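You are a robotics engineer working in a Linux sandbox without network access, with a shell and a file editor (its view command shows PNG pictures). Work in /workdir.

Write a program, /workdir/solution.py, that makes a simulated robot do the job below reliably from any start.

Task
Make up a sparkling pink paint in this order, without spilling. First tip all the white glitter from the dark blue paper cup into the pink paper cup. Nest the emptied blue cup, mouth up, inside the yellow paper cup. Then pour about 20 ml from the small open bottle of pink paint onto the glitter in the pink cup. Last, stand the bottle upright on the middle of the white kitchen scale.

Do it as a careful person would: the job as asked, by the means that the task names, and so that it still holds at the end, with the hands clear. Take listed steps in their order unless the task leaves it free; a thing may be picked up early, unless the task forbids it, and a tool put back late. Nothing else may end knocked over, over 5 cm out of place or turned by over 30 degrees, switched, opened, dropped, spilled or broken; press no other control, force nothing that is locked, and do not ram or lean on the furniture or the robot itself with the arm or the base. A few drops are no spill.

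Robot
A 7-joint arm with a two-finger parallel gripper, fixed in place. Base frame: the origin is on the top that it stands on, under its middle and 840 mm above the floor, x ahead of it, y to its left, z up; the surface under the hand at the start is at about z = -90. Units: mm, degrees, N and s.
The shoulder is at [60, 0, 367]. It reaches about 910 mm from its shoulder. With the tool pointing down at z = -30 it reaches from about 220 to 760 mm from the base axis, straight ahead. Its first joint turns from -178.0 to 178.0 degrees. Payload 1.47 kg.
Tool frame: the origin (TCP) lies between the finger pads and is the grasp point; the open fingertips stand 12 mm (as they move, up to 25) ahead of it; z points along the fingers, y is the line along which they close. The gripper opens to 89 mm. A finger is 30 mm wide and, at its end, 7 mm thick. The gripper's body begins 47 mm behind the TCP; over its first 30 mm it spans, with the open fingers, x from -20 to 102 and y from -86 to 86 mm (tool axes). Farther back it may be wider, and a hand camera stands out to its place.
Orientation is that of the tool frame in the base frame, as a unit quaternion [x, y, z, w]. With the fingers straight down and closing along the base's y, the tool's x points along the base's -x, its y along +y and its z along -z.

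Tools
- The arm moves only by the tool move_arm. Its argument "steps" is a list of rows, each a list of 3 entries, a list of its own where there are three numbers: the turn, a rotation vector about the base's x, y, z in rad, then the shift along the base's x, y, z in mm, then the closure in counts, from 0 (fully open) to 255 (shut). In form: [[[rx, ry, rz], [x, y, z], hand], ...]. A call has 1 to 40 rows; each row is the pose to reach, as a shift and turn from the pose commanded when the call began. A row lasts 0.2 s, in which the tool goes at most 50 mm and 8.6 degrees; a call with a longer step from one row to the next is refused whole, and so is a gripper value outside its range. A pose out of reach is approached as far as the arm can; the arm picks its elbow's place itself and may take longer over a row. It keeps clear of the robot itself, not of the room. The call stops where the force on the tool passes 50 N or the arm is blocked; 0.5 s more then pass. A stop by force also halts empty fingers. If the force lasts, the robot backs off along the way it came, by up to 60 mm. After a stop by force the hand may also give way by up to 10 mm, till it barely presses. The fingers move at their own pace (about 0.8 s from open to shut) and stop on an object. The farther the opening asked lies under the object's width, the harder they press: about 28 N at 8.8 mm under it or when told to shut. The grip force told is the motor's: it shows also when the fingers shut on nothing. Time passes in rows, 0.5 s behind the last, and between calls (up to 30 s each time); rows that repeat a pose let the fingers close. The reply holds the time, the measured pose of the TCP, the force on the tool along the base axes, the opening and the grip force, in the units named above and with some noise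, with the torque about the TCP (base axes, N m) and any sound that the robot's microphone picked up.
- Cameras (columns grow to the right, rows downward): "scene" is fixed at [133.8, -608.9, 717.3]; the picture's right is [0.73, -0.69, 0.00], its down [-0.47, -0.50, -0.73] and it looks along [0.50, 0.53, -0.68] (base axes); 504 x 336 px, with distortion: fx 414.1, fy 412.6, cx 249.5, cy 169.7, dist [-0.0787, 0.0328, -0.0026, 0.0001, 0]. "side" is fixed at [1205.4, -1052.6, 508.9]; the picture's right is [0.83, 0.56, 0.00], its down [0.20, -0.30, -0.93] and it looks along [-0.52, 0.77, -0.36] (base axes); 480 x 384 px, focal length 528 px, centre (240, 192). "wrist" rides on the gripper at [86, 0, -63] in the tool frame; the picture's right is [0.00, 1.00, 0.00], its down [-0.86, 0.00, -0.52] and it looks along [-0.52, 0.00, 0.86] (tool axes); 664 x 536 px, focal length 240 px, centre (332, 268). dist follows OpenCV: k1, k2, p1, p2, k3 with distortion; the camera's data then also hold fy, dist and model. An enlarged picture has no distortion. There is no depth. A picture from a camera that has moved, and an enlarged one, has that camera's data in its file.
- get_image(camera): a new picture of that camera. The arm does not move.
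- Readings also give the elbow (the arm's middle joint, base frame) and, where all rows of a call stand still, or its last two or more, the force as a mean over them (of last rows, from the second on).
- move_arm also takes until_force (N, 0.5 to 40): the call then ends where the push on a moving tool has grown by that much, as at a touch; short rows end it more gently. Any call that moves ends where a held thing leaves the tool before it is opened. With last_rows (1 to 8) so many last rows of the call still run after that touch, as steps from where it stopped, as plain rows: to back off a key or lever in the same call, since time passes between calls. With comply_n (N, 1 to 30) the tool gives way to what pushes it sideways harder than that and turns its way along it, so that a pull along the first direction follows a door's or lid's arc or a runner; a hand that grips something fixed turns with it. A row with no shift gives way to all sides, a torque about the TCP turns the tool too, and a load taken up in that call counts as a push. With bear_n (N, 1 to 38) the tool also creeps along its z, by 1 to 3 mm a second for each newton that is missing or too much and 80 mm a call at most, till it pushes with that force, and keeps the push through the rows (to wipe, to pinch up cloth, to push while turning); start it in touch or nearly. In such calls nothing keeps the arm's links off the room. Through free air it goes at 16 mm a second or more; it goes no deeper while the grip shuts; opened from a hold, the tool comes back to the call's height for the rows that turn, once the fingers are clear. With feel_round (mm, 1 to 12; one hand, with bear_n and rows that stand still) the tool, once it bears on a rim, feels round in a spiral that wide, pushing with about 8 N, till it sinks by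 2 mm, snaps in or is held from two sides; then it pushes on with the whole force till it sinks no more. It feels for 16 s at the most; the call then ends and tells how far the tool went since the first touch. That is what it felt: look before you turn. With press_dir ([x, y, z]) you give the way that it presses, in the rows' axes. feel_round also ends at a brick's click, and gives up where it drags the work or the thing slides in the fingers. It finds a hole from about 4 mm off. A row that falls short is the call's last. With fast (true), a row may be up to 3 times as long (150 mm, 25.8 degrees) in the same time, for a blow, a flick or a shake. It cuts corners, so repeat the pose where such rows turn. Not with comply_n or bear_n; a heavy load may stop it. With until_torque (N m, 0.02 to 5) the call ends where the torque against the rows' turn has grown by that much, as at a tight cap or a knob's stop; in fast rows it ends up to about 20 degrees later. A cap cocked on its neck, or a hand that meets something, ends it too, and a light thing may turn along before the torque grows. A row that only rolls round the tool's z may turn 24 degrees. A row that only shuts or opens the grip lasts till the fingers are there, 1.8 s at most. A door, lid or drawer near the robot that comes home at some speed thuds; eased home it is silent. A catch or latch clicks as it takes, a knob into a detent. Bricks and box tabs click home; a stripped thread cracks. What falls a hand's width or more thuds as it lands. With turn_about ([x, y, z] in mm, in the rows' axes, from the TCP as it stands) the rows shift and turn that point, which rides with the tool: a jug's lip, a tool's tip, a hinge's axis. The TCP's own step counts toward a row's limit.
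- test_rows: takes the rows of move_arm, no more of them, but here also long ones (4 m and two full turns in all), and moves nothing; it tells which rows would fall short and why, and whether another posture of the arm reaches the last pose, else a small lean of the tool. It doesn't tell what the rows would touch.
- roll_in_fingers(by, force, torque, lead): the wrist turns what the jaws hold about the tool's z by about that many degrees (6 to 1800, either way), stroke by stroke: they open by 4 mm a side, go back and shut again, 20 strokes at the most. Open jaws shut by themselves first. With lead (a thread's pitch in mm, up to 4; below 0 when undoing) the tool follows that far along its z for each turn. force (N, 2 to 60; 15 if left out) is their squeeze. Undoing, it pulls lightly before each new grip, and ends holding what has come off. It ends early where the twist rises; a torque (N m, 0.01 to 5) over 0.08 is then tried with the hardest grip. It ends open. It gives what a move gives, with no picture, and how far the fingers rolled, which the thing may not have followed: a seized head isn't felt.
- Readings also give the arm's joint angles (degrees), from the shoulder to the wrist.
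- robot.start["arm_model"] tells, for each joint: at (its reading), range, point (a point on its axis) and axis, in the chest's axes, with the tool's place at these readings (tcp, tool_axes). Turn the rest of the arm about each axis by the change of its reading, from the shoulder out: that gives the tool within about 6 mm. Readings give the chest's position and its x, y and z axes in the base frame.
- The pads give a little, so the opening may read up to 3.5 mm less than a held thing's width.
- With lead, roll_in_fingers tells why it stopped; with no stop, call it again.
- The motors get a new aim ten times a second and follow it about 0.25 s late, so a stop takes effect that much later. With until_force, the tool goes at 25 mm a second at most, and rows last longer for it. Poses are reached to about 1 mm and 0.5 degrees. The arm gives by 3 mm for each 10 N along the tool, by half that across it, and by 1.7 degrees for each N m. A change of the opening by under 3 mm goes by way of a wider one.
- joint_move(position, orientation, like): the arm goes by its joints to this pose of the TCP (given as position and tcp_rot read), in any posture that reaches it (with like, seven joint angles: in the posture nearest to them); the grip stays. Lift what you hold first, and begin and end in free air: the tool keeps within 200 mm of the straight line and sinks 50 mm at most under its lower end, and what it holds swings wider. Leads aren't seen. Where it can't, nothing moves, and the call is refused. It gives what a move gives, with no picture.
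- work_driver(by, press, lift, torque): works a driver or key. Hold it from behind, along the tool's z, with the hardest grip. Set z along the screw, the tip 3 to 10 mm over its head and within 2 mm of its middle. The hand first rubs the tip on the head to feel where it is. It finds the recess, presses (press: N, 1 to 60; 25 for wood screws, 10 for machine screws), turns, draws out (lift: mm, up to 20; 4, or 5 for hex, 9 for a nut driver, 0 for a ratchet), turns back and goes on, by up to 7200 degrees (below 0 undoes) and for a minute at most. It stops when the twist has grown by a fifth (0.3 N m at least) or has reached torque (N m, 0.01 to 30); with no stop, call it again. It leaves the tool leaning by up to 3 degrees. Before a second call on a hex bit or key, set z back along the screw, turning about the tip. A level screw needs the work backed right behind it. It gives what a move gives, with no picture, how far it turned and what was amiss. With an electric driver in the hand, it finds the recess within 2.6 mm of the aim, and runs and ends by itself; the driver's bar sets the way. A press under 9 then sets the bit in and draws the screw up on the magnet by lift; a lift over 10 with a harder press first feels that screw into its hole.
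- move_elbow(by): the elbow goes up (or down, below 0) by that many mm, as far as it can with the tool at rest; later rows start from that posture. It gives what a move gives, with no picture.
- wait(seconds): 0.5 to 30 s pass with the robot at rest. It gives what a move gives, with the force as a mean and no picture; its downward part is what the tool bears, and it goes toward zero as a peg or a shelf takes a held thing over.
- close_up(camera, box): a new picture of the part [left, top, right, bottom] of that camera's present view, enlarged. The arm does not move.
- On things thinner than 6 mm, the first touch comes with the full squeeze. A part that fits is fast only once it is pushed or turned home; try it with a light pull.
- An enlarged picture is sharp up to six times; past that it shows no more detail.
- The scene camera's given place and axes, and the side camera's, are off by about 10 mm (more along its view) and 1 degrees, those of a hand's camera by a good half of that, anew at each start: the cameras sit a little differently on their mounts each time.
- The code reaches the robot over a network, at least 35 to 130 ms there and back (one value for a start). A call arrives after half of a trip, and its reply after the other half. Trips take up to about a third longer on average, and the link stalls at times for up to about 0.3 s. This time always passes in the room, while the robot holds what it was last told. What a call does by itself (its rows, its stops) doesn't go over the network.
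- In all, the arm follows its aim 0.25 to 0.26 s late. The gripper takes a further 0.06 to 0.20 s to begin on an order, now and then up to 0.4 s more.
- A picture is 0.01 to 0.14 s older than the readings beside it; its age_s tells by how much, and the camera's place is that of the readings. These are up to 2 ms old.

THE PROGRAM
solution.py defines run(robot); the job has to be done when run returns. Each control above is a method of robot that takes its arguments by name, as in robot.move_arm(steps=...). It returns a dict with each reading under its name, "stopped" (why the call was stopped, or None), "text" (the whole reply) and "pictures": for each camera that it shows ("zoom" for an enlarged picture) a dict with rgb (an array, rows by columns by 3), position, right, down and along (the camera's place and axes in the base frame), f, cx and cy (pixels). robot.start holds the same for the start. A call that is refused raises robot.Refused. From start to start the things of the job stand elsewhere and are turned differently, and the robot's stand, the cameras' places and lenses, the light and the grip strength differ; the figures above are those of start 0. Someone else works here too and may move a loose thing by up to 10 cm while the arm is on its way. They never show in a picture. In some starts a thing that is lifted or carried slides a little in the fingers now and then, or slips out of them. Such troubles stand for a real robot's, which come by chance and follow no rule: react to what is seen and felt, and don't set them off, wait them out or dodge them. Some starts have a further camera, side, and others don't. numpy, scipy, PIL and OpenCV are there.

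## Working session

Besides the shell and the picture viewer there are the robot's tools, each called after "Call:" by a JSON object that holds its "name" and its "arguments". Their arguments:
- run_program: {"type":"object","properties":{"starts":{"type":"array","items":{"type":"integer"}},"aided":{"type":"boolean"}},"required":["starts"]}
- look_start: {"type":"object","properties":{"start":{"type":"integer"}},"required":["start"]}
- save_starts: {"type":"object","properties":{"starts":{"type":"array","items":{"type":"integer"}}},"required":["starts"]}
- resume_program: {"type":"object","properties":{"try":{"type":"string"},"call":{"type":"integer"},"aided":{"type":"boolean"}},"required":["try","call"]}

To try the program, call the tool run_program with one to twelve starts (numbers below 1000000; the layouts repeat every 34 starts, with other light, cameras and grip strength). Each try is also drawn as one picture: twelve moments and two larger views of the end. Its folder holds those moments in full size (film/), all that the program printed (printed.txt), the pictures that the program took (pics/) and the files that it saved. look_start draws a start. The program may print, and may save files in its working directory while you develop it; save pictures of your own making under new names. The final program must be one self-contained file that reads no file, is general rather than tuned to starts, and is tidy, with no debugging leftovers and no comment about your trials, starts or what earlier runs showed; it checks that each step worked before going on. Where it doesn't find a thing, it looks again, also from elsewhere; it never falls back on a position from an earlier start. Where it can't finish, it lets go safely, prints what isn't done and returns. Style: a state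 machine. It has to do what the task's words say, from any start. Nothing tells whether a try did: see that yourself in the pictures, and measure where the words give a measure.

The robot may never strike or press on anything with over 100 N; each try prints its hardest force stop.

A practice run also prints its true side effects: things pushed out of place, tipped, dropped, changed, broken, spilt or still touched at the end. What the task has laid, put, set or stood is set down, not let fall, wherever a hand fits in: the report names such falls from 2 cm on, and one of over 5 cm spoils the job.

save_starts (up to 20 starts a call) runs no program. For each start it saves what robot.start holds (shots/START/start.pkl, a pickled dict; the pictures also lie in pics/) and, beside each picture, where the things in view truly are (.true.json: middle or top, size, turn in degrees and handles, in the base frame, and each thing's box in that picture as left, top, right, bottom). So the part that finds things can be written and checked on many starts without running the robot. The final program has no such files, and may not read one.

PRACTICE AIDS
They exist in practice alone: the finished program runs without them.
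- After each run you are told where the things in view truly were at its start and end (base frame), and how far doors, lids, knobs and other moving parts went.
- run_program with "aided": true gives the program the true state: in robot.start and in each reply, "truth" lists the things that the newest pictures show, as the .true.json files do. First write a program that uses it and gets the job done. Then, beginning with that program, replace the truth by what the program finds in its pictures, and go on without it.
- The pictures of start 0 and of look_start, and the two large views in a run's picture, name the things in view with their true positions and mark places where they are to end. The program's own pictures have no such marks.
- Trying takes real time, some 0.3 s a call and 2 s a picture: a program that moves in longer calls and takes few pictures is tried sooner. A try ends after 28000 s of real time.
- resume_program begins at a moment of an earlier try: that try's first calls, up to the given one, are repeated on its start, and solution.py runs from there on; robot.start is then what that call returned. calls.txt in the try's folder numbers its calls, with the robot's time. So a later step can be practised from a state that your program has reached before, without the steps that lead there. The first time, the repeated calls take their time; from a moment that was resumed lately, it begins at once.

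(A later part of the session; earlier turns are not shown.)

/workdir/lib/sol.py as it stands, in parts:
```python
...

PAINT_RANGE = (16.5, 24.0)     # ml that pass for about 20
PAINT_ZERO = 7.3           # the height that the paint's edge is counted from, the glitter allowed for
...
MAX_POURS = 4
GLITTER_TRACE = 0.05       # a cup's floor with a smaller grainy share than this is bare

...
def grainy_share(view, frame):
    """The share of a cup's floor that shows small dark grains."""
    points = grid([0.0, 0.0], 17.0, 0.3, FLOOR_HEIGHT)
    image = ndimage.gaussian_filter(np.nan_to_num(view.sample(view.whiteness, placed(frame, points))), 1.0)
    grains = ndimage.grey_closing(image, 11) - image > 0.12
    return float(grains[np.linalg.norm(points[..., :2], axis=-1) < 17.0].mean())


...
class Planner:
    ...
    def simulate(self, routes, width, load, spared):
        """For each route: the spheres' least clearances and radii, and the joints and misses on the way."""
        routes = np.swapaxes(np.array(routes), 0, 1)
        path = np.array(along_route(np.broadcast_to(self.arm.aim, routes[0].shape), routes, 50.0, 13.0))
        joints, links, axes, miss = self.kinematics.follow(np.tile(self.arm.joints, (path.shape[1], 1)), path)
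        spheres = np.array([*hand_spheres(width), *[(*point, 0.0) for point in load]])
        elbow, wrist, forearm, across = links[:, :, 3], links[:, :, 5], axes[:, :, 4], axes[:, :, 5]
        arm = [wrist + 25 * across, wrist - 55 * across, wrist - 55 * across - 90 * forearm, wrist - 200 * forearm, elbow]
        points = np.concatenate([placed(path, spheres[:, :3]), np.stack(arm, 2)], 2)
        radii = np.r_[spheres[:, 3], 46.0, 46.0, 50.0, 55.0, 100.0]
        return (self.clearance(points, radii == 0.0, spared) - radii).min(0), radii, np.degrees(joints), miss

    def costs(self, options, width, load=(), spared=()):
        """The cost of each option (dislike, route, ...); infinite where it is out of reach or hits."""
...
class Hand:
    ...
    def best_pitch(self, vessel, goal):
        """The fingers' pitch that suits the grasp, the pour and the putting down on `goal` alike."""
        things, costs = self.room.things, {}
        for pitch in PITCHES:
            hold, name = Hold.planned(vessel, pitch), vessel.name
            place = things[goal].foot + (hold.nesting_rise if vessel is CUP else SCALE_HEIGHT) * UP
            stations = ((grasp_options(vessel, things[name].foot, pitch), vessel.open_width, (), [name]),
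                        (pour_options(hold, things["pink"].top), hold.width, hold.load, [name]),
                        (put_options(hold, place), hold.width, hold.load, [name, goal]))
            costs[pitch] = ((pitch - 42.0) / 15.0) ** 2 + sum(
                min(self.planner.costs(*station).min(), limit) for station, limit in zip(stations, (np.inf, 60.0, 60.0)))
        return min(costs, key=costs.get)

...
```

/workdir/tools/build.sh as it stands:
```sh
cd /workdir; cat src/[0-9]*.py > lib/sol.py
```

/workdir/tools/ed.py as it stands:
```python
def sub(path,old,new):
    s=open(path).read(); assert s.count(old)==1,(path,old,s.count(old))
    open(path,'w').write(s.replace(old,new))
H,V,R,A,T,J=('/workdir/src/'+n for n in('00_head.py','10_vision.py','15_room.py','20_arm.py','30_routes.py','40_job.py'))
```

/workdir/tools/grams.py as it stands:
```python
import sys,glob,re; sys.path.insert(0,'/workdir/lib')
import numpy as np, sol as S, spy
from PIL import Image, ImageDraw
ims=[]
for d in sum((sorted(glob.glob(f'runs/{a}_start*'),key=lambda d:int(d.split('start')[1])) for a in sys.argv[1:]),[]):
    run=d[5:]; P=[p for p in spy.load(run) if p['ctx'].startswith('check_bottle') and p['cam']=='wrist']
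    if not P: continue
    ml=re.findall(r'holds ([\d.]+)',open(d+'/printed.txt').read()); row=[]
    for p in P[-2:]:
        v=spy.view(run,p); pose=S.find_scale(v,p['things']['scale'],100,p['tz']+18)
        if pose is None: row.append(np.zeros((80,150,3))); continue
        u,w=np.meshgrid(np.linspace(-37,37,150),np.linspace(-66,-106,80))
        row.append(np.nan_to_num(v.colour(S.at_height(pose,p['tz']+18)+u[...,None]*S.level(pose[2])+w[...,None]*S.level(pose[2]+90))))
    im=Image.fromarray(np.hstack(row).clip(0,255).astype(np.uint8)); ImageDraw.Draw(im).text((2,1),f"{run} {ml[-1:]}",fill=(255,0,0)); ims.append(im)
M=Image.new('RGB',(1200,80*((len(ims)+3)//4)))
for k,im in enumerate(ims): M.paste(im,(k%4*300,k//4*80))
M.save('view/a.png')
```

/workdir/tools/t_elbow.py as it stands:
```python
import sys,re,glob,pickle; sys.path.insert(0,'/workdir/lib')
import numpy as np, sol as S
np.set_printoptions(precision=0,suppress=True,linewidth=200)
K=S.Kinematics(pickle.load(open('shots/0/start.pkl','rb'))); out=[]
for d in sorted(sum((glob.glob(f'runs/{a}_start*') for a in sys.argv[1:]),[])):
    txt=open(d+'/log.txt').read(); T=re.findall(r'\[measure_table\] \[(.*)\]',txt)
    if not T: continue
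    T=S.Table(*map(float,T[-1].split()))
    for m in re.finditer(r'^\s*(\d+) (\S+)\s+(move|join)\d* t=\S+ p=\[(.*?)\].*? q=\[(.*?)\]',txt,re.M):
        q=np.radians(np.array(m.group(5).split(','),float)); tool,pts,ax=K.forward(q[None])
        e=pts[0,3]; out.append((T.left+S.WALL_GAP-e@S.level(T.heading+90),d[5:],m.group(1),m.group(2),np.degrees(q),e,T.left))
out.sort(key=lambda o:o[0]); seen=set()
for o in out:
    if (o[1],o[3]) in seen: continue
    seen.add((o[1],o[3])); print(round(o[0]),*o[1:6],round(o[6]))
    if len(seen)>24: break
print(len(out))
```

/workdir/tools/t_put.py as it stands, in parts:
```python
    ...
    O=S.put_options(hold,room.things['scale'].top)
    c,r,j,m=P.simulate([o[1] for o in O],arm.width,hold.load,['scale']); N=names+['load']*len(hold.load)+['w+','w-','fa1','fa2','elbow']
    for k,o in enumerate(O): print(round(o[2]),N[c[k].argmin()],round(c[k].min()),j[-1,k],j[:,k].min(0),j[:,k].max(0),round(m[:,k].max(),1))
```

```bash
cd /workdir; python3 - <<'E'
import sys; sys.path.insert(0,'tools')
from ed import *
sub(V,'''    """The share of a cup's floor that shows small dark grains."""''','''    """The share of a cup's floor that shows grains: dark spots that are small both ways, unlike shadows."""''')
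sub(V,'''    grains = ndimage.grey_closing(image, 11) - image > 0.12
''','''    grains = np.minimum(*(ndimage.grey_closing(image, size) for size in ((1, 11), (11, 1)))) - image > 0.08
''')
sub(H,'GLITTER_TRACE = 0.05       #','GLITTER_TRACE = 0.015      #')
sub(H,'PAINT_RANGE = (16.5, 24.0)     # ml that pass for about 20','PAINT_RANGE = (15.0, 24.5)     # readings in ml that pass for about 20; grains above the paint make them low')
sub(A,'''        arm = [wrist + 25 * across, wrist - 55 * across, wrist - 55 * across - 90 * forearm, wrist - 200 * forearm, elbow]
''','''        motor = wrist - 55 * across
        arm = [wrist + 25 * across, motor, motor - 90 * forearm, wrist - 200 * forearm, elbow]
''')
sub(J,'''            costs[pitch] = ((pitch - 42.0) / 15.0) ** 2 + sum(
                min(self.planner.costs(*station).min(), limit) for station, limit in zip(stations, (np.inf, 60.0, 60.0)))
''','''            least = [self.planner.costs(*station).min() for station in stations]
            costs[pitch] = ((pitch - 42.0) / 15.0) ** 2 + np.minimum(least, (np.inf, 60.0, 60.0)).sum()
''')
E
sh tools/build.sh; python3 -c "
import sys; sys.path.insert(0,'lib'); import sol"; awk 'length>120{print FILENAME": "FNR": "length}' src/*.py; grep -n "leant\|hardest press" runs/02[4-9]*/log.txt | cut -c1-60 | awk -F: '{print $1}' | uniq -c
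```

```text
     10 runs/029_start42/log.txt
```

Call:
{"name": "run_program", "arguments": {"starts": [42,34,35,36,38,39,40,41,43,44], "aided": true}}

```text
start 42: the program ran to its end; ended at 205 s after 151 calls; force stops 0; side effects: none; picture: runs/030_start42/film.png
truly, at the start (base frame, mm): paper cup middle [598.0, -443.0, -54.0], turned 148.0 degrees; paper cup middle [573.0, -191.0, -54.0], turned -170.0 degrees; paper cup middle [436.0, 53.0, -54.0], turned 31.0 degrees; paint bottle middle [366.0, -460.0, -46.0], turned 57.0 degrees; kitchen scale pan top [408.0, -177.0, -72.0], turned 0.0 degrees; lamp plug middle [630.0, 238.0, 70.0], turned 0.0 degrees; sponge middle [180.0, -90.0, 16.0]
truly, at the end (base frame, mm): paper cup middle [437.0, 53.0, -30.0], turned -101.0 degrees; paper cup middle [573.0, -191.0, -54.0], turned -170.0 degrees; paper cup middle [437.0, 53.0, -54.0], turned 34.0 degrees; paint bottle middle [406.0, -176.0, -28.0], turned -168.0 degrees; kitchen scale pan top [408.0, -177.0, -72.0], turned 0.0 degrees; sponge middle [180.0, -90.0, 16.0]; kitchen scale middle [408.0, -195.0, -81.0], turned 0.0 degrees; kitchen scale tare button middle [463.0, -281.0, -71.0], slid to -0.0 (shut 0.0, open 2.0); cotton rag middle [-36.0, -56.0, 3.0], its own corners [[-167.0, -181.0, 3.0], [71.0, -189.0, 4.0], [83.0, 52.0, 3.0], [-153.0, 62.0, 5.0]], 100% lying open
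truly, parts that move: kitchen scale tare button slides from 0 (shut) to 2 (open) mm: -0 at the start, -0 to -0 on the way, -0 at the end
TAKE_BOTTLE: stopped in row 15: the held thing left the tool; the commanded pose is now the measured one
RECOVER: the bottle is not in the hand
The pink cup holds 19.2 ml of paint.
The bottle stands 0 mm from the middle of the pan.
The job is done.

start 34: the program ran to its end; ended at 162 s after 132 calls; force stops 0; side effects: none; picture: runs/030_start34/film.png
truly, at the start (base frame, mm): paper cup middle [785.0, -399.0, -54.0], turned -55.0 degrees; paper cup middle [606.0, -218.0, -54.0], turned 152.0 degrees; paper cup middle [623.0, 97.0, -54.0], turned 125.0 degrees; paint bottle middle [746.0, -278.0, -46.0], turned 176.0 degrees; kitchen scale pan top [458.0, -64.0, -72.0], turned 0.0 degrees; sponge middle [230.0, -90.0, 16.0]; kitchen scale tare button middle [513.0, -168.0, -71.0], slid to -0.0 (shut 0.0, open 2.0); kitchen scale middle [458.0, -82.0, -81.0], turned 0.0 degrees
truly, at the end (base frame, mm): paper cup middle [625.0, 99.0, -26.0], turned -21.0 degrees; paper cup middle [606.0, -218.0, -54.0], turned 152.0 degrees; paper cup middle [625.0, 99.0, -54.0], turned 123.0 degrees; paint bottle middle [457.0, -64.0, -28.0], turned -129.0 degrees; kitchen scale pan top [458.0, -64.0, -72.0], turned 0.0 degrees; sponge middle [230.0, -90.0, 16.0]; kitchen scale middle [458.0, -82.0, -81.0], turned 0.0 degrees; kitchen scale tare button middle [513.0, -168.0, -71.0], slid to -0.0 (shut 0.0, open 2.0); cotton rag middle [14.0, -56.0, 3.0], its own corners [[-117.0, -181.0, 3.0], [121.0, -189.0, 4.0], [133.0, 52.0, 3.0], [-103.0, 62.0, 5.0]], 100% lying open
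truly, parts that move: kitchen scale tare button slides from 0 (shut) to 2 (open) mm: -0 at the start, -0 to -0 on the way, -0 at the end; lamp button slides from 0 (shut) to 3 (open) mm: -0 at the start, -0 to -0 on the way, -0 at the end; top supply chest drawer slides from 0 (shut) to 343 (open) mm: 0 at the start, 0 to 0 on the way, 0 at the end
TAKE_CUP: the arm fell short of its aim
The pink cup holds 19.6 ml of paint.
The bottle stands 0 mm from the middle of the pan.
The job is done.

start 35: the program ran to its end; ended at 179 s after 128 calls; force stops 0; side effects: none; picture: runs/030_start35/film.png
truly, at the start (base frame, mm): paper cup middle [222.0, -492.0, -54.0], turned 34.0 degrees; paper cup middle [441.0, -531.0, -54.0], turned 73.0 degrees; paper cup middle [581.0, -358.0, -54.0], turned -58.0 degrees; paint bottle middle [61.0, -417.0, -46.0], turned -71.0 degrees; kitchen scale pan top [301.0, -276.0, -72.0], turned -45.0 degrees; sponge middle [134.0, -120.0, 16.0]; kitchen scale tare button middle [267.0, -388.0, -71.0], slid to -0.0 (shut 0.0, open 2.0)
truly, at the end (base frame, mm): paper cup middle [581.0, -359.0, -27.0], turned 115.0 degrees; paper cup middle [441.0, -531.0, -54.0], turned 73.0 degrees; paper cup middle [581.0, -358.0, -54.0], turned -58.0 degrees; paint bottle middle [298.0, -277.0, -28.0], turned 120.0 degrees; kitchen scale pan top [301.0, -276.0, -72.0], turned -45.0 degrees; sponge middle [134.0, -120.0, 16.0]; kitchen scale middle [289.0, -288.0, -81.0], turned -45.0 degrees; kitchen scale tare button middle [267.0, -388.0, -71.0], slid to -0.0 (shut 0.0, open 2.0); cotton rag middle [5.0, 57.0, 3.0], its own corners [[-175.0, 61.0, 3.0], [-13.0, -113.0, 4.0], [167.0, 49.0, 3.0], [6.0,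 223.0, 5.0]], 100% lying open
truly, parts that move: kitchen scale tare button slides from 0 (shut) to 2 (open) mm: -0 at the start, -0 to -0 on the way, -0 at the end; lamp button slides from 0 (shut) to 3 (open) mm: -0 at the start, -0 to -0 on the way, -0 at the end
The pink cup holds 19.6 ml of paint.
The bottle stands 2 mm from the middle of the pan.
The job is done.

start 36: the program ran to its end; ended at 165 s after 129 calls; force stops 0; side effects: none; picture: runs/030_start36/film.png
truly, at the start (base frame, mm): paper cup middle [688.0, -265.0, -54.0], turned -70.0 degrees; paper cup middle [786.0, -124.0, -54.0], turned -3.0 degrees; paper cup middle [622.0, -56.0, -54.0], turned -117.0 degrees; paint bottle middle [551.0, -333.0, -46.0], turned 130.0 degrees; kitchen scale pan top [458.0, -124.0, -72.0], turned 0.0 degrees
truly, at the end (base frame, mm): paper cup middle [623.0, -56.0, -30.0], turned -51.0 degrees; paper cup middle [786.0, -124.0, -54.0], turned -3.0 degrees; paper cup middle [623.0, -56.0, -54.0], turned -118.0 degrees; paint bottle middle [458.0, -125.0, -28.0], turned -123.0 degrees; kitchen scale pan top [458.0, -124.0, -72.0], turned 0.0 degrees; sponge middle [230.0, -40.0, 16.0]; kitchen scale middle [458.0, -142.0, -81.0], turned 0.0 degrees; kitchen scale tare button middle [513.0, -228.0, -71.0], slid to -0.0 (shut 0.0, open 2.0); cotton rag middle [14.0, -6.0, 3.0], its own corners [[-117.0, -131.0, 3.0], [121.0, -139.0, 4.0], [133.0, 102.0, 3.0], [-103.0, 112.0, 5.0]], 100% lying open
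truly, parts that move: kitchen scale tare button slides from 0 (shut) to 2 (open) mm: -0 at the start, -0 to -0 on the way, -0 at the end; lamp button slides from 0 (shut) to 3 (open) mm: -0 at the start, -0 to -0 on the way, -0 at the end; top supply chest drawer slides from 0 (shut) to 343 (open) mm: 0 at the start, 0 to 0 on the way, 0 at the end
The pink cup holds 20.0 ml of paint.
The bottle stands 1 mm from the middle of the pan.
The job is done.

start 38: the program ran to its end; ended at 165 s after 128 calls; force stops 0; side effects: none; picture: runs/030_start38/film.png
truly, at the start (base frame, mm): paper cup middle [566.0, -281.0, -54.0], turned -24.0 degrees; paper cup middle [584.0, -37.0, -54.0], turned -65.0 degrees; paper cup middle [616.0, 73.0, -54.0], turned -131.0 degrees; paint bottle middle [403.0, -394.0, -46.0], turned -12.0 degrees; kitchen scale pan top [408.0, -191.0, -72.0], turned 0.0 degrees; kitchen scale tare button middle [463.0, -295.0, -71.0], slid to -0.0 (shut 0.0, open 2.0); kitchen scale middle [408.0, -209.0, -81.0], turned 0.0 degrees; sponge middle [180.0, -90.0, 16.0]
truly, at the end (base frame, mm): paper cup middle [616.0, 73.0, -27.0], turned 19.0 degrees; paper cup middle [584.0, -37.0, -54.0], turned -65.0 degrees; paper cup middle [616.0, 73.0, -54.0], turned -131.0 degrees; paint bottle middle [408.0, -191.0, -28.0], turned 125.0 degrees; kitchen scale pan top [408.0, -191.0, -72.0], turned 0.0 degrees; sponge middle [180.0, -90.0, 16.0]; kitchen scale middle [408.0, -209.0, -81.0], turned 0.0 degrees; kitchen scale tare button middle [463.0, -295.0, -71.0], slid to -0.0 (shut 0.0, open 2.0); cotton rag middle [-36.0, -56.0, 3.0], its own corners [[-167.0, -181.0, 3.0], [71.0, -189.0, 4.0], [83.0, 52.0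, 3.0], [-153.0, 62.0, 5.0]], 100% lying open
truly, parts that move: kitchen scale tare button slides from 0 (shut) to 2 (open) mm: -0 at the start, -0 to -0 on the way, -0 at the end; lamp button slides from 0 (shut) to 3 (open) mm: -0 at the start, -0 to -0 on the way, -0 at the end
The pink cup holds 18.7 ml of paint.
The bottle stands 2 mm from the middle of the pan.
The job is done.

start 39: the program ran to its end; ended at 164 s after 127 calls; force stops 0; side effects: none; picture: runs/030_start39/film.png
truly, at the start (base frame, mm): paper cup middle [492.0, -372.0, -54.0], turned -165.0 degrees; paper cup middle [624.0, -118.0, -54.0], turned 153.0 degrees; paper cup middle [716.0, -226.0, -54.0], turned 17.0 degrees; paint bottle middle [766.0, -310.0, -46.0], turned 119.0 degrees; kitchen scale pan top [467.0, -117.0, -72.0], turned 0.0 degrees; kitchen scale tare button middle [522.0, -221.0, -71.0], slid to -0.0 (shut 0.0, open 2.0); kitchen scale middle [467.0, -135.0, -81.0], turned 0.0 degrees; sponge middle [180.0, -90.0, 16.0]
truly, at the end (base frame, mm): paper cup middle [716.0, -226.0, -30.0], turned -117.0 degrees; paper cup middle [624.0, -118.0, -54.0], turned 153.0 degrees; paper cup middle [716.0, -226.0, -54.0], turned 18.0 degrees; paint bottle middle [465.0, -117.0, -28.0], turned 162.0 degrees; kitchen scale pan top [467.0, -117.0, -72.0], turned 0.0 degrees; sponge middle [180.0, -90.0, 16.0]; kitchen scale middle [467.0, -135.0, -81.0], turned 0.0 degrees; kitchen scale tare button middle [522.0, -221.0, -71.0], slid to -0.0 (shut 0.0, open 2.0); cotton rag middle [-36.0, -56.0, 3.0], its own corners [[-167.0, -181.0, 3.0], [71.0, -189.0, 4.0], [83.0, 52.0, 3.0], [-153.0, 62.0, 5.0]], 100% lying open
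truly, parts that move: kitchen scale tare button slides from 0 (shut) to 2 (open) mm: -0 at the start, -0 to -0 on the way, -0 at the end; lamp button slides from 0 (shut) to 3 (open) mm: -0 at the start, -0 to -0 on the way, -0 at the end
The pink cup holds 19.2 ml of paint.
The bottle stands 0 mm from the middle of the pan.
The job is done.

start 40: the program ran to its end; ended at 170 s after 129 calls; force stops 0; side effects: none; picture: runs/030_start40/film.png
truly, at the start (base frame, mm): paper cup middle [723.0, -168.0, -54.0], turned -56.0 degrees; paper cup middle [626.0, -12.0, -54.0], turned 163.0 degrees; paper cup middle [620.0, 110.0, -54.0], turned -134.0 degrees; paint bottle middle [609.0, -305.0, -46.0], turned 27.0 degrees; kitchen scale pan top [408.0, 28.0, -72.0], turned 0.0 degrees; sponge middle [180.0, 10.0, 16.0]; kitchen scale middle [408.0, 10.0, -81.0], turned 0.0 degrees; kitchen scale tare button middle [463.0, -76.0, -71.0], slid to -0.0 (shut 0.0, open 2.0)
truly, at the end (base frame, mm): paper cup middle [620.0, 110.0, -30.0], turned -22.0 degrees; paper cup middle [626.0, -12.0, -54.0], turned 163.0 degrees; paper cup middle [620.0, 110.0, -54.0], turned -135.0 degrees; paint bottle middle [408.0, 27.0, -28.0], turned 151.0 degrees; kitchen scale pan top [408.0, 28.0, -72.0], turned 0.0 degrees; kitchen scale tare button middle [463.0, -76.0, -71.0], slid to -0.0 (shut 0.0, open 2.0); sponge middle [180.0, 10.0, 16.0]; kitchen scale middle [408.0, 10.0, -81.0], turned 0.0 degrees; cotton rag middle [-36.0, 44.0, 3.0], its own corners [[-167.0, -81.0, 3.0], [71.0, -89.0, 4.0], [83.0, 152.0, 3.0], [-153.0, 162.0, 5.0]], 100% lying open
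truly, parts that move: kitchen scale tare button slides from 0 (shut) to 2 (open) mm: -0 at the start, -0 to -0 on the way, -0 at the end; lamp button slides from 0 (shut) to 3 (open) mm: -0 at the start, -0 to -0 on the way, -0 at the end
The pink cup holds 19.6 ml of paint.
The bottle stands 1 mm from the middle of the pan.
The job is done.

start 41: the program ran to its end; ended at 174 s after 128 calls; force stops 0; side effects: none; picture: runs/030_start41/film.png
truly, at the start (base frame, mm): paper cup middle [662.0, -464.0, -54.0], turned 158.0 degrees; paper cup middle [691.0, -260.0, -54.0], turned -151.0 degrees; paper cup middle [673.0, 31.0, -54.0], turned -171.0 degrees; paint bottle middle [328.0, -463.0, -46.0], turned -14.0 degrees; kitchen scale pan top [408.0, -213.0, -72.0], turned 0.0 degrees; kitchen scale tare button middle [463.0, -317.0, -71.0], slid to -0.0 (shut 0.0, open 2.0); kitchen scale middle [408.0, -231.0, -81.0], turned 0.0 degrees; sponge middle [180.0, -90.0, 16.0]
truly, at the end (base frame, mm): paper cup middle [673.0, 31.0, -27.0], turned -166.0 degrees; paper cup middle [691.0, -260.0, -54.0], turned -151.0 degrees; paper cup middle [673.0, 31.0, -54.0], turned -171.0 degrees; paint bottle middle [409.0, -212.0, -28.0], turned 29.0 degrees; kitchen scale pan top [408.0, -213.0, -72.0], turned 0.0 degrees; sponge middle [180.0, -90.0, 16.0]; kitchen scale middle [408.0, -231.0, -81.0], turned 0.0 degrees; lamp plug middle [630.0, 238.0, 70.0], turned 0.0 degrees; kitchen scale tare button middle [463.0, -317.0, -71.0], slid to -0.0 (shut 0.0, open 2.0); lamp cord middle [713.0, 175.0, -65.0]
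truly, parts that move: kitchen scale tare button slides from 0 (shut) to 2 (open) mm: -0 at the start, -0 to -0 on the way, -0 at the end; lamp button slides from 0 (shut) to 3 (open) mm: -0 at the start, -0 to -0 on the way, -0 at the end; tool drawer slides from 0 (shut) to 310 (open) mm: 0 at the start, 0 to 0 on the way, 0 at the end
The pink cup holds 20.0 ml of paint.
The bottle stands 1 mm from the middle of the pan.
The job is done.

start 43: the program ran to its end; ended at 176 s after 128 calls; force stops 0; side effects: none; picture: runs/030_start43/film.png
truly, at the start (base frame, mm): paper cup middle [812.0, -338.0, -54.0], turned -123.0 degrees; paper cup middle [632.0, -32.0, -54.0], turned -22.0 degrees; paper cup middle [482.0, 180.0, -54.0], turned -64.0 degrees; paint bottle middle [464.0, -380.0, -46.0], turned 117.0 degrees; kitchen scale pan top [458.0, -54.0, -72.0], turned 0.0 degrees; sponge middle [230.0, -90.0, 16.0]; kitchen scale tare button middle [513.0, -158.0, -71.0], slid to -0.0 (shut 0.0, open 2.0); kitchen scale middle [458.0, -72.0, -81.0], turned 0.0 degrees; cotton rag middle [14.0, -56.0, 3.0], its own corners [[-117.0, -181.0, 3.0], [121.0, -189.0, 4.0], [133.0, 52.0, 3.0], [-103.0, 62.0, 5.0]], 100% lying open
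truly, at the end (base frame, mm): paper cup middle [483.0, 181.0, -27.0], turned -34.0 degrees; paper cup middle [632.0, -32.0, -54.0], turned -22.0 degrees; paper cup middle [483.0, 181.0, -54.0], turned -64.0 degrees; paint bottle middle [458.0, -55.0, -28.0], turned -112.0 degrees; kitchen scale pan top [458.0, -54.0, -72.0], turned 0.0 degrees; sponge middle [230.0, -90.0, 16.0]; kitchen scale middle [458.0, -72.0, -81.0], turned 0.0 degrees; kitchen scale tare button middle [513.0, -158.0, -71.0], slid to -0.0 (shut 0.0, open 2.0); cotton rag middle [14.0, -56.0, 3.0], its own corners [[-117.0, -181.0, 3.0], [121.0, -189.0, 4.0], [133.0, 52.0, 3.0], [-103.0, 62.0, 5.0]], 100% lying open
truly, parts that move: kitchen scale tare button slides from 0 (shut) to 2 (open) mm: -0 at the start, -0 to -0 on the way, -0 at the end; tool drawer slides from 0 (shut) to 310 (open) mm: 0 at the start, 0 to 0 on the way, 0 at the end; lamp button slides from 0 (shut) to 3 (open) mm: -0 at the start, -0 to -0 on the way, -0 at the end
The pink cup holds 20.9 ml of paint.
The bottle stands 2 mm from the middle of the pan.
The job is done.

start 44: the program ran to its end; ended at 174 s after 127 calls; force stops 0; side effects: none; picture: runs/030_start44/film.png
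truly, at the start (base frame, mm): paper cup middle [789.0, -59.0, -54.0], turned 19.0 degrees; paper cup middle [663.0, -146.0, -54.0], turned 53.0 degrees; paper cup middle [572.0, 157.0, -54.0], turned 134.0 degrees; paint bottle middle [706.0, -321.0, -46.0], turned 7.0 degrees; kitchen scale pan top [458.0, -72.0, -72.0], turned 0.0 degrees; sponge middle [230.0, -90.0, 16.0]; cotton rag middle [14.0, -56.0, 3.0], its own corners [[-117.0, -181.0, 3.0], [121.0, -189.0, 4.0], [133.0, 52.0, 3.0], [-103.0, 62.0, 5.0]], 100% lying open
truly, at the end (base frame, mm): paper cup middle [573.0, 157.0, -30.0], turned 65.0 degrees; paper cup middle [663.0, -146.0, -54.0], turned 53.0 degrees; paper cup middle [573.0, 157.0, -54.0], turned 133.0 degrees; paint bottle middle [457.0, -74.0, -28.0], turned -49.0 degrees; kitchen scale pan top [458.0, -72.0, -72.0], turned 0.0 degrees; sponge middle [230.0, -90.0, 16.0]; kitchen scale middle [458.0, -90.0, -81.0], turned 0.0 degrees; kitchen scale tare button middle [513.0, -176.0, -71.0], slid to -0.0 (shut 0.0, open 2.0); cotton rag middle [14.0, -56.0, 3.0], its own corners [[-117.0, -181.0, 3.0], [121.0, -189.0, 4.0], [133.0, 52.0, 3.0], [-103.0, 62.0, 5.0]], 100% lying open
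truly, parts that move: kitchen scale tare button slides from 0 (shut) to 2 (open) mm: -0 at the start, -0 to -0 on the way, -0 at the end; lamp button slides from 0 (shut) to 3 (open) mm: -0 at the start, -0 to -0 on the way, -0 at the end
The pink cup holds 22.2 ml of paint.
The bottle stands 2 mm from the middle of the pan.
The job is done.
```

```bash
cd /workdir; python3 tools/summ.py 030; grep -B14 -A14 "PRINT TAKE_BOTTLE" runs/030_start42/log.txt | cut -c1-230; echo; grep -B8 -A8 "PRINT TAKE_CUP" runs/030_start34/log.txt | cut -c1-260; python3 tools/grams.py 030; python3 tools/t_elbow.py 030 | head -5
```

```text
030_start34 <19 TAKE_CUP: the arm fell short of its aim> P48 cost29:8.3 g0.0 g0.12 H63:[2.6, 1.7, 1.8]3/0 H67:[2.7, 2.5, 1.0]3/0 shift67:yellow=None H70:[1.5, 1.8, 1.8]3/0 low0.4 H73:[2.2, 2.5, 1.0]3/0 shift73:yellow=None noglance74y P48 ml19.5 shift120:scale=None low0.5 982 s
030_start35 P42 g0.0 g0.127 shift63:yellow=None low0.5 shift69:yellow=None noglance70y P42 ml19.5 shift116:scale=None low0.3 998 s
030_start36 P36 g0.0 g0.1 shift64:yellow=None low0.4 shift70:yellow=None noglance71y P42 ml20.0 cost114:7.7 shift117:scale=None low0.7 925 s
030_start38 P42 g0.0 g0.123 shift63:yellow=None low-0.4 shift69:yellow=None noglance70y P42 ml18.7 cost113:9.2 shift116:scale=None low-0.0 1044 s
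030_start39 P36 g0.0 g0.117 shift62:yellow=None low-0.4 shift68:yellow=None noglance69y P42 cost81:12.3 ml19.1 shift115:scale=None low0.1 983 s
030_start40 P42 g0.0 g0.139 shift64:yellow=None low-0.2 shift70:yellow=None noglance71y P42 ml19.5 shift117:scale=None low-0.6 1070 s
030_start41 P42 g0.0 g0.104 shift63:yellow=None low-0.1 shift69:yellow=None noglance70y P42 ml20.0 cost113:11.8 shift116:scale=None low0.2 1036 s
030_start42 P42 H35:[0.4, 0.7, -0.8]3/0 H38:[0.7, 0.7, -0.4]3/0 H43:[0.6, 0.5, -0.5]52/55 g0.0 g0.115 shift63:yellow=None low0.6 shift69:yellow=None noglance70y P42 LEFT92 <92 TAKE_BOTTLE: stopped in row 15: the held thing left the tool; th> noslide93 <94 RECOVER: the bottle is not in the hand> P42 ml19.1 cost136:3.1 shift139:scale=None low-0.9 1291 s
030_start43 P42 cost24:3.2 g0.0 g0.148 shift63:yellow=None low-0.5 shift69:yellow=None noglance70y P48 ml20.9 shift116:scale=None low-0.2 1026 s
030_start44 P42 g0.0 g0.115 shift62:yellow=None low0.5 shift68:yellow=None noglance69y P48 ml22.2 shift115:scale=None low-1.2 1042 s
      [costs] best 1.4 of 5/55 short 0 -101.0
 84 take_bottle/take/surround    move6 t=115.7 p=[377.2, -410.7, 6.3] F=[-0.1, 0.7, 0.6] w=60.9 g=0.0 q=[-9, 68, -18, 106, 95, -32, -12]  
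 85 take_bottle/take/surround/stays PIC wrist wrist
      [shift] bottle 0.5 [ 365.  -460.1  -89.7]
 86 take_bottle/take/surround    move5 t=117.7 p=[364.9, -461.2, -40.6] F=[1.0, 0.9, 0.3] w=60.9 g=0.0 q=[-15, 78, -19, 94, 93, -29, -12]  
 87 take_bottle/take/surround/stays PIC wrist wrist
      [shift] bottle 0.4 [ 365.1 -459.7  -89.7]
 88 take_bottle/take             move1 t=118.7 p=[365.0, -461.0, -40.7] F=[0.8, 0.0, -0.3] w=60.9 g=0.1 q=[-15, 78, -19, 94, 93, -29, -12]  
 89 take_bottle/take/grip/set_fingers move1 t=120.1 p=[365.0, -461.0, -40.6] F=[0.2, -0.7, 0.6] w=33.2 g=27.7 q=[-15, 78, -19, 94, 93, -29, -12]  
        truth: bottle[365, -460, -46, 0]
 90 take_bottle/take/grip/wait   wait t=121.1 p=[365.0, -461.0, -40.6] F=[-0.6, 0.6, 0.8] w=33.2 g=27.8 q=[-15, 78, -19, 94, 93, -29, -12]  
 91 take_bottle/take/grip/wait   wait t=122.2 p=[365.0, -461.0, -40.6] F=[-0.7, 0.0, 0.3] w=33.2 g=27.7 q=[-15, 78, -19, 94, 93, -29, -12]  
 92 take_bottle/take             move15 t=125.9 p=[366.6, -459.7, 71.2] F=[0.6, -0.2, 0.5] w=19.6 g=0.0 q=[-16, 58, -18, 106, 98, -31, -26] stopped in row 15: the held thing left the tool; the commanded pose is now the measured on
        truth: bottle[365, -462, -46, 0]
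PRINT TAKE_BOTTLE: stopped in row 15: the held thing left the tool; the commanded pose is now the measured one
 93 recover/check_hold           PIC wrist wrist
      [refine_slide] [10.8 -2.1  8.1  0.  21.2] e0.00 shares [27  9  5  0  0]
      [refine_slide] [ 0.2  1.  -2.2  0.  -1.9] e0.00 shares [23  3  6  0  0]
      [find_slide] None
 94 recover/check_hold/let_go/set_fingers move1 t=128.6 p=[366.2, -459.4, 70.8] F=[0.6, 0.3, 1.3] w=61.3 g=0.2 q=[-16, 58, -18, 106, 98, -31, -25]  
PRINT RECOVER: the bottle is not in the hand
 95 recover/rise                 move1 t=129.4 p=[365.3, -459.7, 89.4] F=[0.8, -0.3, -0.3] w=61.3 g=0.0 q=[-16, 55, -18, 107, 99, -32, -29]  
      [costs] best 0.0 of 11/11 
 97 recover/reset_posture        move10 t=132.3 p=[557.9, -250.9, 169.1] F=[-0.7, 0.0, -0.4] w=61.3 g=0.0 q=[-29, 26, 3, 141, 2, -32, -2]  
 98 recover/reset_posture/straighten join t=133.2 p=[560.2, -251.4, 169.4] F=[-0.4, 0.4, -0.5] w=61.3 g=0.1 q=[-26, 26, -1, 140, -1, -31, 1]  
      [costs] best 0.0 of 5/11 
100 take_bottle/take/reset_posture move1 t=134.1 p=[560.3, -251.2, 169.5] F=[-1.2, -0.1, -0.3] w=61.3 g=0.1 q=[-26, 26, -1, 140, -1, -31, 1]  
101 take_bottle/take/reset_posture/straighten join t=134.9 p=[560.3, -251.2, 169.5] F=[-0.8, 0.2, -0.4] w=61.3 g=0.0 q=[-26, 26, -1, 140, -1, -31, 1]  
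102 take_bottle/take/set_fingers move1 t=135.7 p=[560.3, -251.2, 169.5] F=[0.3, -0.2, -0.1] w=61.3 g=0.1 q=[-26, 26, -1, 140, -1, -31, 1]  

      [update] blue[ 784.9 -399.5] bottle[ 748.9 -279. ] pink[ 606.1 -218.3] scale[458.4 -64.5] yellow[623.9  97.3]
      [update] pink[ 606.4 -218.4] scale[458.5 -64.2] yellow[624.   97.1]
      [update] yellow[623.6  96.8]
      [update] pink[ 606.1 -218.7] scale[459.1 -65.4]
      [update] bottle[ 751.6 -280.6] pink[ 606.7 -218.4]
      [measure_table] [   0.5  354.   206.  -512. ]
      [costs] best 0.0 of 8/11 
 19 take_cup/take/reset_posture  move4 t=26.8 p=[599.3, -164.2, 167.7] F=[-0.3, 0.0, -0.2] w=89.0 g=0.0 q=[18, 36, -44, 136, -34, -37, 43]  
PRINT TAKE_CUP: the arm fell short of its aim
      [costs] best 0.0 of 8/11 
 21 recover/reset_posture        move1 t=27.7 p=[596.1, -157.1, 171.1] F=[0.5, 0.2, 1.3] w=89.0 g=0.0 q=[18, 34, -45, 137, -34, -37, 43]  
 22 recover/reset_posture/straighten join t=29.4 p=[596.9, -158.5, 169.4] F=[1.2, 0.0, 0.2] w=89.0 g=0.0 q=[-16, 26, 0, 140, 0, -32, 0]  
      [costs] best 0.0 of 5/11 
 24 take_cup/take/reset_posture  move1 t=30.2 p=[597.1, -158.9, 169.7] F=[0.9, 0.1, -0.5] w=89.0 g=0.1 q=[-16, 26, 0, 140, 0, -32, 0]  
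 25 take_cup/take/reset_posture/straighten join t=31.0 p=[597.0, -158.9, 169.6] F=[-0.2, -0.2, 0.3] w=89.0 g=0.0 q=[-16, 26, 0, 140, 0, -32, 0]  
 26 take_cup/take/set_fingers    move1 t=31.8 p=[597.1, -158.9, 169.7] F=[-0.7, 0.5, -0.4] w=89.0 g=0.1 q=[-16, 26, 0, 140, 0, -32, 0]  
      [costs] best 0.0 of 63/99 
119 030_start41 10 survey/look [ 31.  58. -31. 135. -13. -55.  34.] [308. 117. 484.] 206
124 030_start40 16 survey/look [ 56.  64. -42. 146.   0. -48.  60.] [246. 213. 460.] 306
132 030_start35 10 survey/look [ -3.  61. -34. 133. -16. -54.  39.] [336. -44. 471.] 310
132 030_start34 72 nest_cup/lower [ 26.  58. -19. 126. -11. -46.  23.] [315. 105. 480.] 206
132 030_start34 75 nest_cup/let_go/set_fingers [ 26.  58. -19. 126. -11. -46.  23.] [315. 105. 480.] 206
```

View /workdir/view/a.png

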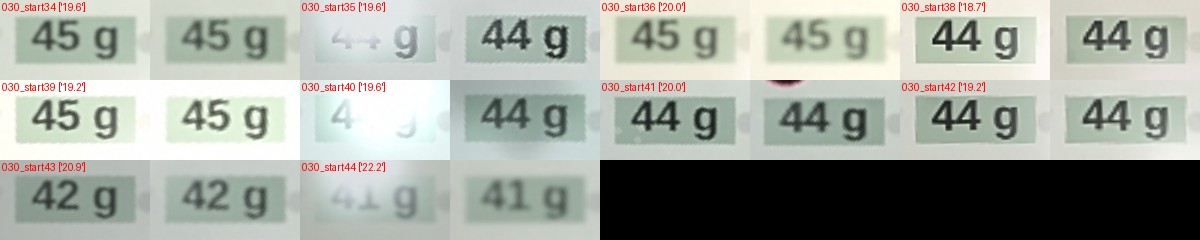

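```bash
cd /workdir; sed -i "s/'w+','w-','fa1','fa2','elbow'/'w+','w-','fa1','fa2','elbow'/" tools/t_put.py; for a in "030_start41 113" "030_start38 113" "030_start36 114" "029_start20 113"; do echo $a; python3 tools/t_put.py $a | cut -c1-150 | awk 'NR==1||NR>1 && $3>-15'; done; sed -n '/ 80 take_b/,/ 86 take_b/p' runs/030_start39/log.txt | cut -c1-200; ls runs/030_start41/film | tr '\n' ' '; grep "stand_bottle" runs/030_start41/log.txt | cut -c1-150
```

```text
030_start41 113
Table(heading=0.3, near=304.0, left=206.0, right=-512.0) [[-175. -116. -175.   -3. -175.  -95. -175.]
 [ 175.  118.  175.  181.  175.  178.  175.]]
-106 w+ -1 [  9.  73. -10.  97. 126. -45. -18.] [-37.  13. -44.  97. -67. -58. -23.] [ 30.  73. -10. 177. 127. -27.  23.] 0.3
-91 w+ 1 [ 19.  70. -14. 115. 104. -34.   1.] [-37.  14. -44. 115. -70. -61.  -9.] [ 20.  70. -13. 176. 107. -34.  24.] 0.1
14 w- -3 [-45.  69. -15. 127. -61. -68.  -8.] [-45.  20. -45. 127. -87. -68.  -8.] [-39.  69. -15. 162. -61. -49.   7.] 0.0
29 w- 1 [-46.  71. -18. 115. -80. -65.  -2.] [-46.  21. -45. 115. -89. -66.  -2.] [-39.  71. -18. 160. -80. -49.   8.] 0.0
44 w+ 1 [-45.  75. -20. 100. -96. -68.   5.] [ -45.   22.  -45.  100. -100.  -70.    5.] [-39.  75. -20. 159. -91. -50.   9.] 0.0
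030_start38 113
Table(heading=0.0, near=306.0, left=210.0, right=-506.0) [[-175. -116. -175.   -3. -175.  -95. -175.]
 [ 175.  118.  175.  181.  175.  178.  175.]]
16 w- -2 [-39.  70. -18. 129. -60. -71.  -9.] [-39.  32. -44. 129. -67. -71.  -9.] [-36.  70. -18. 164. -60. -58.   7.] 0.0
31 w- 1 [-42.  71. -20. 118. -78. -68.  -5.] [-42.  32. -44. 118. -85. -68.  -5.] [-38.  71. -20. 162. -66. -58.   7.] 0.0
46 w+ 3 [-42.  74. -21. 104. -94. -68.   2.] [-43.  33. -44. 104. -99. -70.   2.] [-38.  74. -21. 160. -70. -58.   7.] 0.0
030_start36 114
Table(heading=0.6, near=352.0, left=252.0, right=-466.0) [[-175. -116. -175.   -3. -175.  -95. -175.]
 [ 175.  118.  175.  181.  175.  178.  175.]]
28 w- -3 [-40.  67.  -8. 127. -64. -60. -12.] [-53.  44. -30. 127. -83. -69. -20.] [-38.  67.  -8. 158. -64. -57.  -5.] 0.0
43 w- 5 [-39.  69. -11. 114. -85. -59.  -2.] [-53.  44. -30. 114. -90. -69. -19.] [-36.  69. -11. 157. -84. -59.   5.] 0.0
58 w+ 4 [ -35.   73.  -15.   98. -101.  -64.    8.] [ -53.   44.  -30.   98. -105.  -69.  -18.] [-32.  73. -15. 156. -86. -64.  12.] 0.0
029_start20 113
Table(heading=0.1, near=354.0, left=210.0, right=-506.0) [[-175. -116. -175.   -3. -175.  -95. -175.]
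 [ 175.  118.  175.  181.  175.  178.  175.]]
-69 w+ -13 [-24.  74.  27. 121.  57. -77.  -4.] [-62.  44. -23. 121. -68. -83. -23.] [-24.  74.  33. 168.  64. -71.  -4.] 0.0
21 w- -4 [-47.  67.  -6. 124. -65. -58. -10.] [-61.  44. -26. 124. -81. -68. -18.] [-46.  67.  -6. 157. -65. -56.  -3.] 0.0
36 w+ 2 [-46.  70. -10. 110. -87. -57.   2.] [-60.  44. -27. 110. -92. -67. -18.] [-44.  70. -10. 155. -83. -57.   8.] 0.0
51 w+ 0 [ -42.   75.  -14.   93. -102.  -63.   12.] [ -60.   44.  -27.   93. -106.  -67.  -17.] [-40.  75. -14. 154. -85. -63.  16.] 0.0
 80 take_bottle/take/surround/locate/look move4 t=102.2 p=[679.3, -272.6, 63.4] F=[-0.3, -0.8, 0.1] w=61.0 g=0.0 q=[-24, 52, 0, 104, -2, -11, 1]  
 81 take_bottle/take/surround/locate/look PIC wrist wrist
      [update] blue[ 716.8 -227.6] bottle[ 766.1 -309.2]
      [best_pitch] 42.0
      [costs] best 12.3 of 3/55 short 10 21.0
 83 take_bottle/take/surround    move6 t=107.6 p=[708.4, -332.3, 4.9] F=[0.2, -0.3, -0.3] w=61.0 g=0.0 q=[-72, 97, 61, 70, -38, 22, -62]  
 84 take_bottle/take/surround/stays PIC wrist wrist
      [shift] bottle 0.8 [ 766.7 -308.7  -89.7]
 85 take_bottle/take/surround    move5 t=109.4 p=[757.9, -312.8, -41.0] F=[0.3, 0.0, -0.3] w=61.0 g=0.1 q=[-56, 107, 66, 45, -33, 28, -70]  
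 86 take_bottle/take/surround/stays PIC wrist wrist
00_0s.png 01_13s.png 02_30s.png 03_47s.png 04_61s.png 05_80s.png 06_93s.png 07_104s.png 08_120s.png 09_146s.png 10_162s.png 11_174s.png 112 stand_bottle/locate/look     move9 t=156.3 p=[261.9, -209.0, 152.1] F=[-1.0, 0.0, -0.9] w=33.2 g=26.9 q=[-38, 14, -49, 163, -94, -44, 12]  
113 stand_bottle/locate/look/check_hold PIC wrist wrist
115 stand_bottle/hover           move12 t=160.2 p=[407.9, -215.6, 62.3] F=[0.8, -0.6, 0.2] w=33.2 g=27.0 q=[16, 53, -13, 124, 106, -39, -8]  
116 stand_bottle/hover/check_hold PIC wrist wrist
117 stand_bottle/stand/lower     move4 t=162.1 p=[409.1, -215.8, 10.4] F=[-0.5, -0.2, -0.1] w=33.2 g=27.0 q=[16, 62, -12, 119, 103, -37, -2]  
118 stand_bottle/stand/lower/check_hold PIC wrist wrist
119 stand_bottle/stand/lower     move1 t=163.4 p=[408.9, -215.9, 10.8] F=[-0.2, -0.1, -0.6] w=33.2 g=27.1 q=[16, 62, -12, 119, 103, -37, -2]  
120 stand_bottle/stand/lower     move16 t=166.8 p=[408.7, -215.6, -24.4] F=[0.7, 0.4, -0.1] w=33.2 g=26.8 q=[16, 69, -12, 115, 102, -36, 2] stopped in
121 stand_bottle/stand/let_go/set_fingers move1 t=167.9 p=[408.4, -214.5, -24.4] F=[0.5, 0.7, -0.1] w=60.7 g=0.1 q=[17, 69, -12, 115, 102, -36, 2]  
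```

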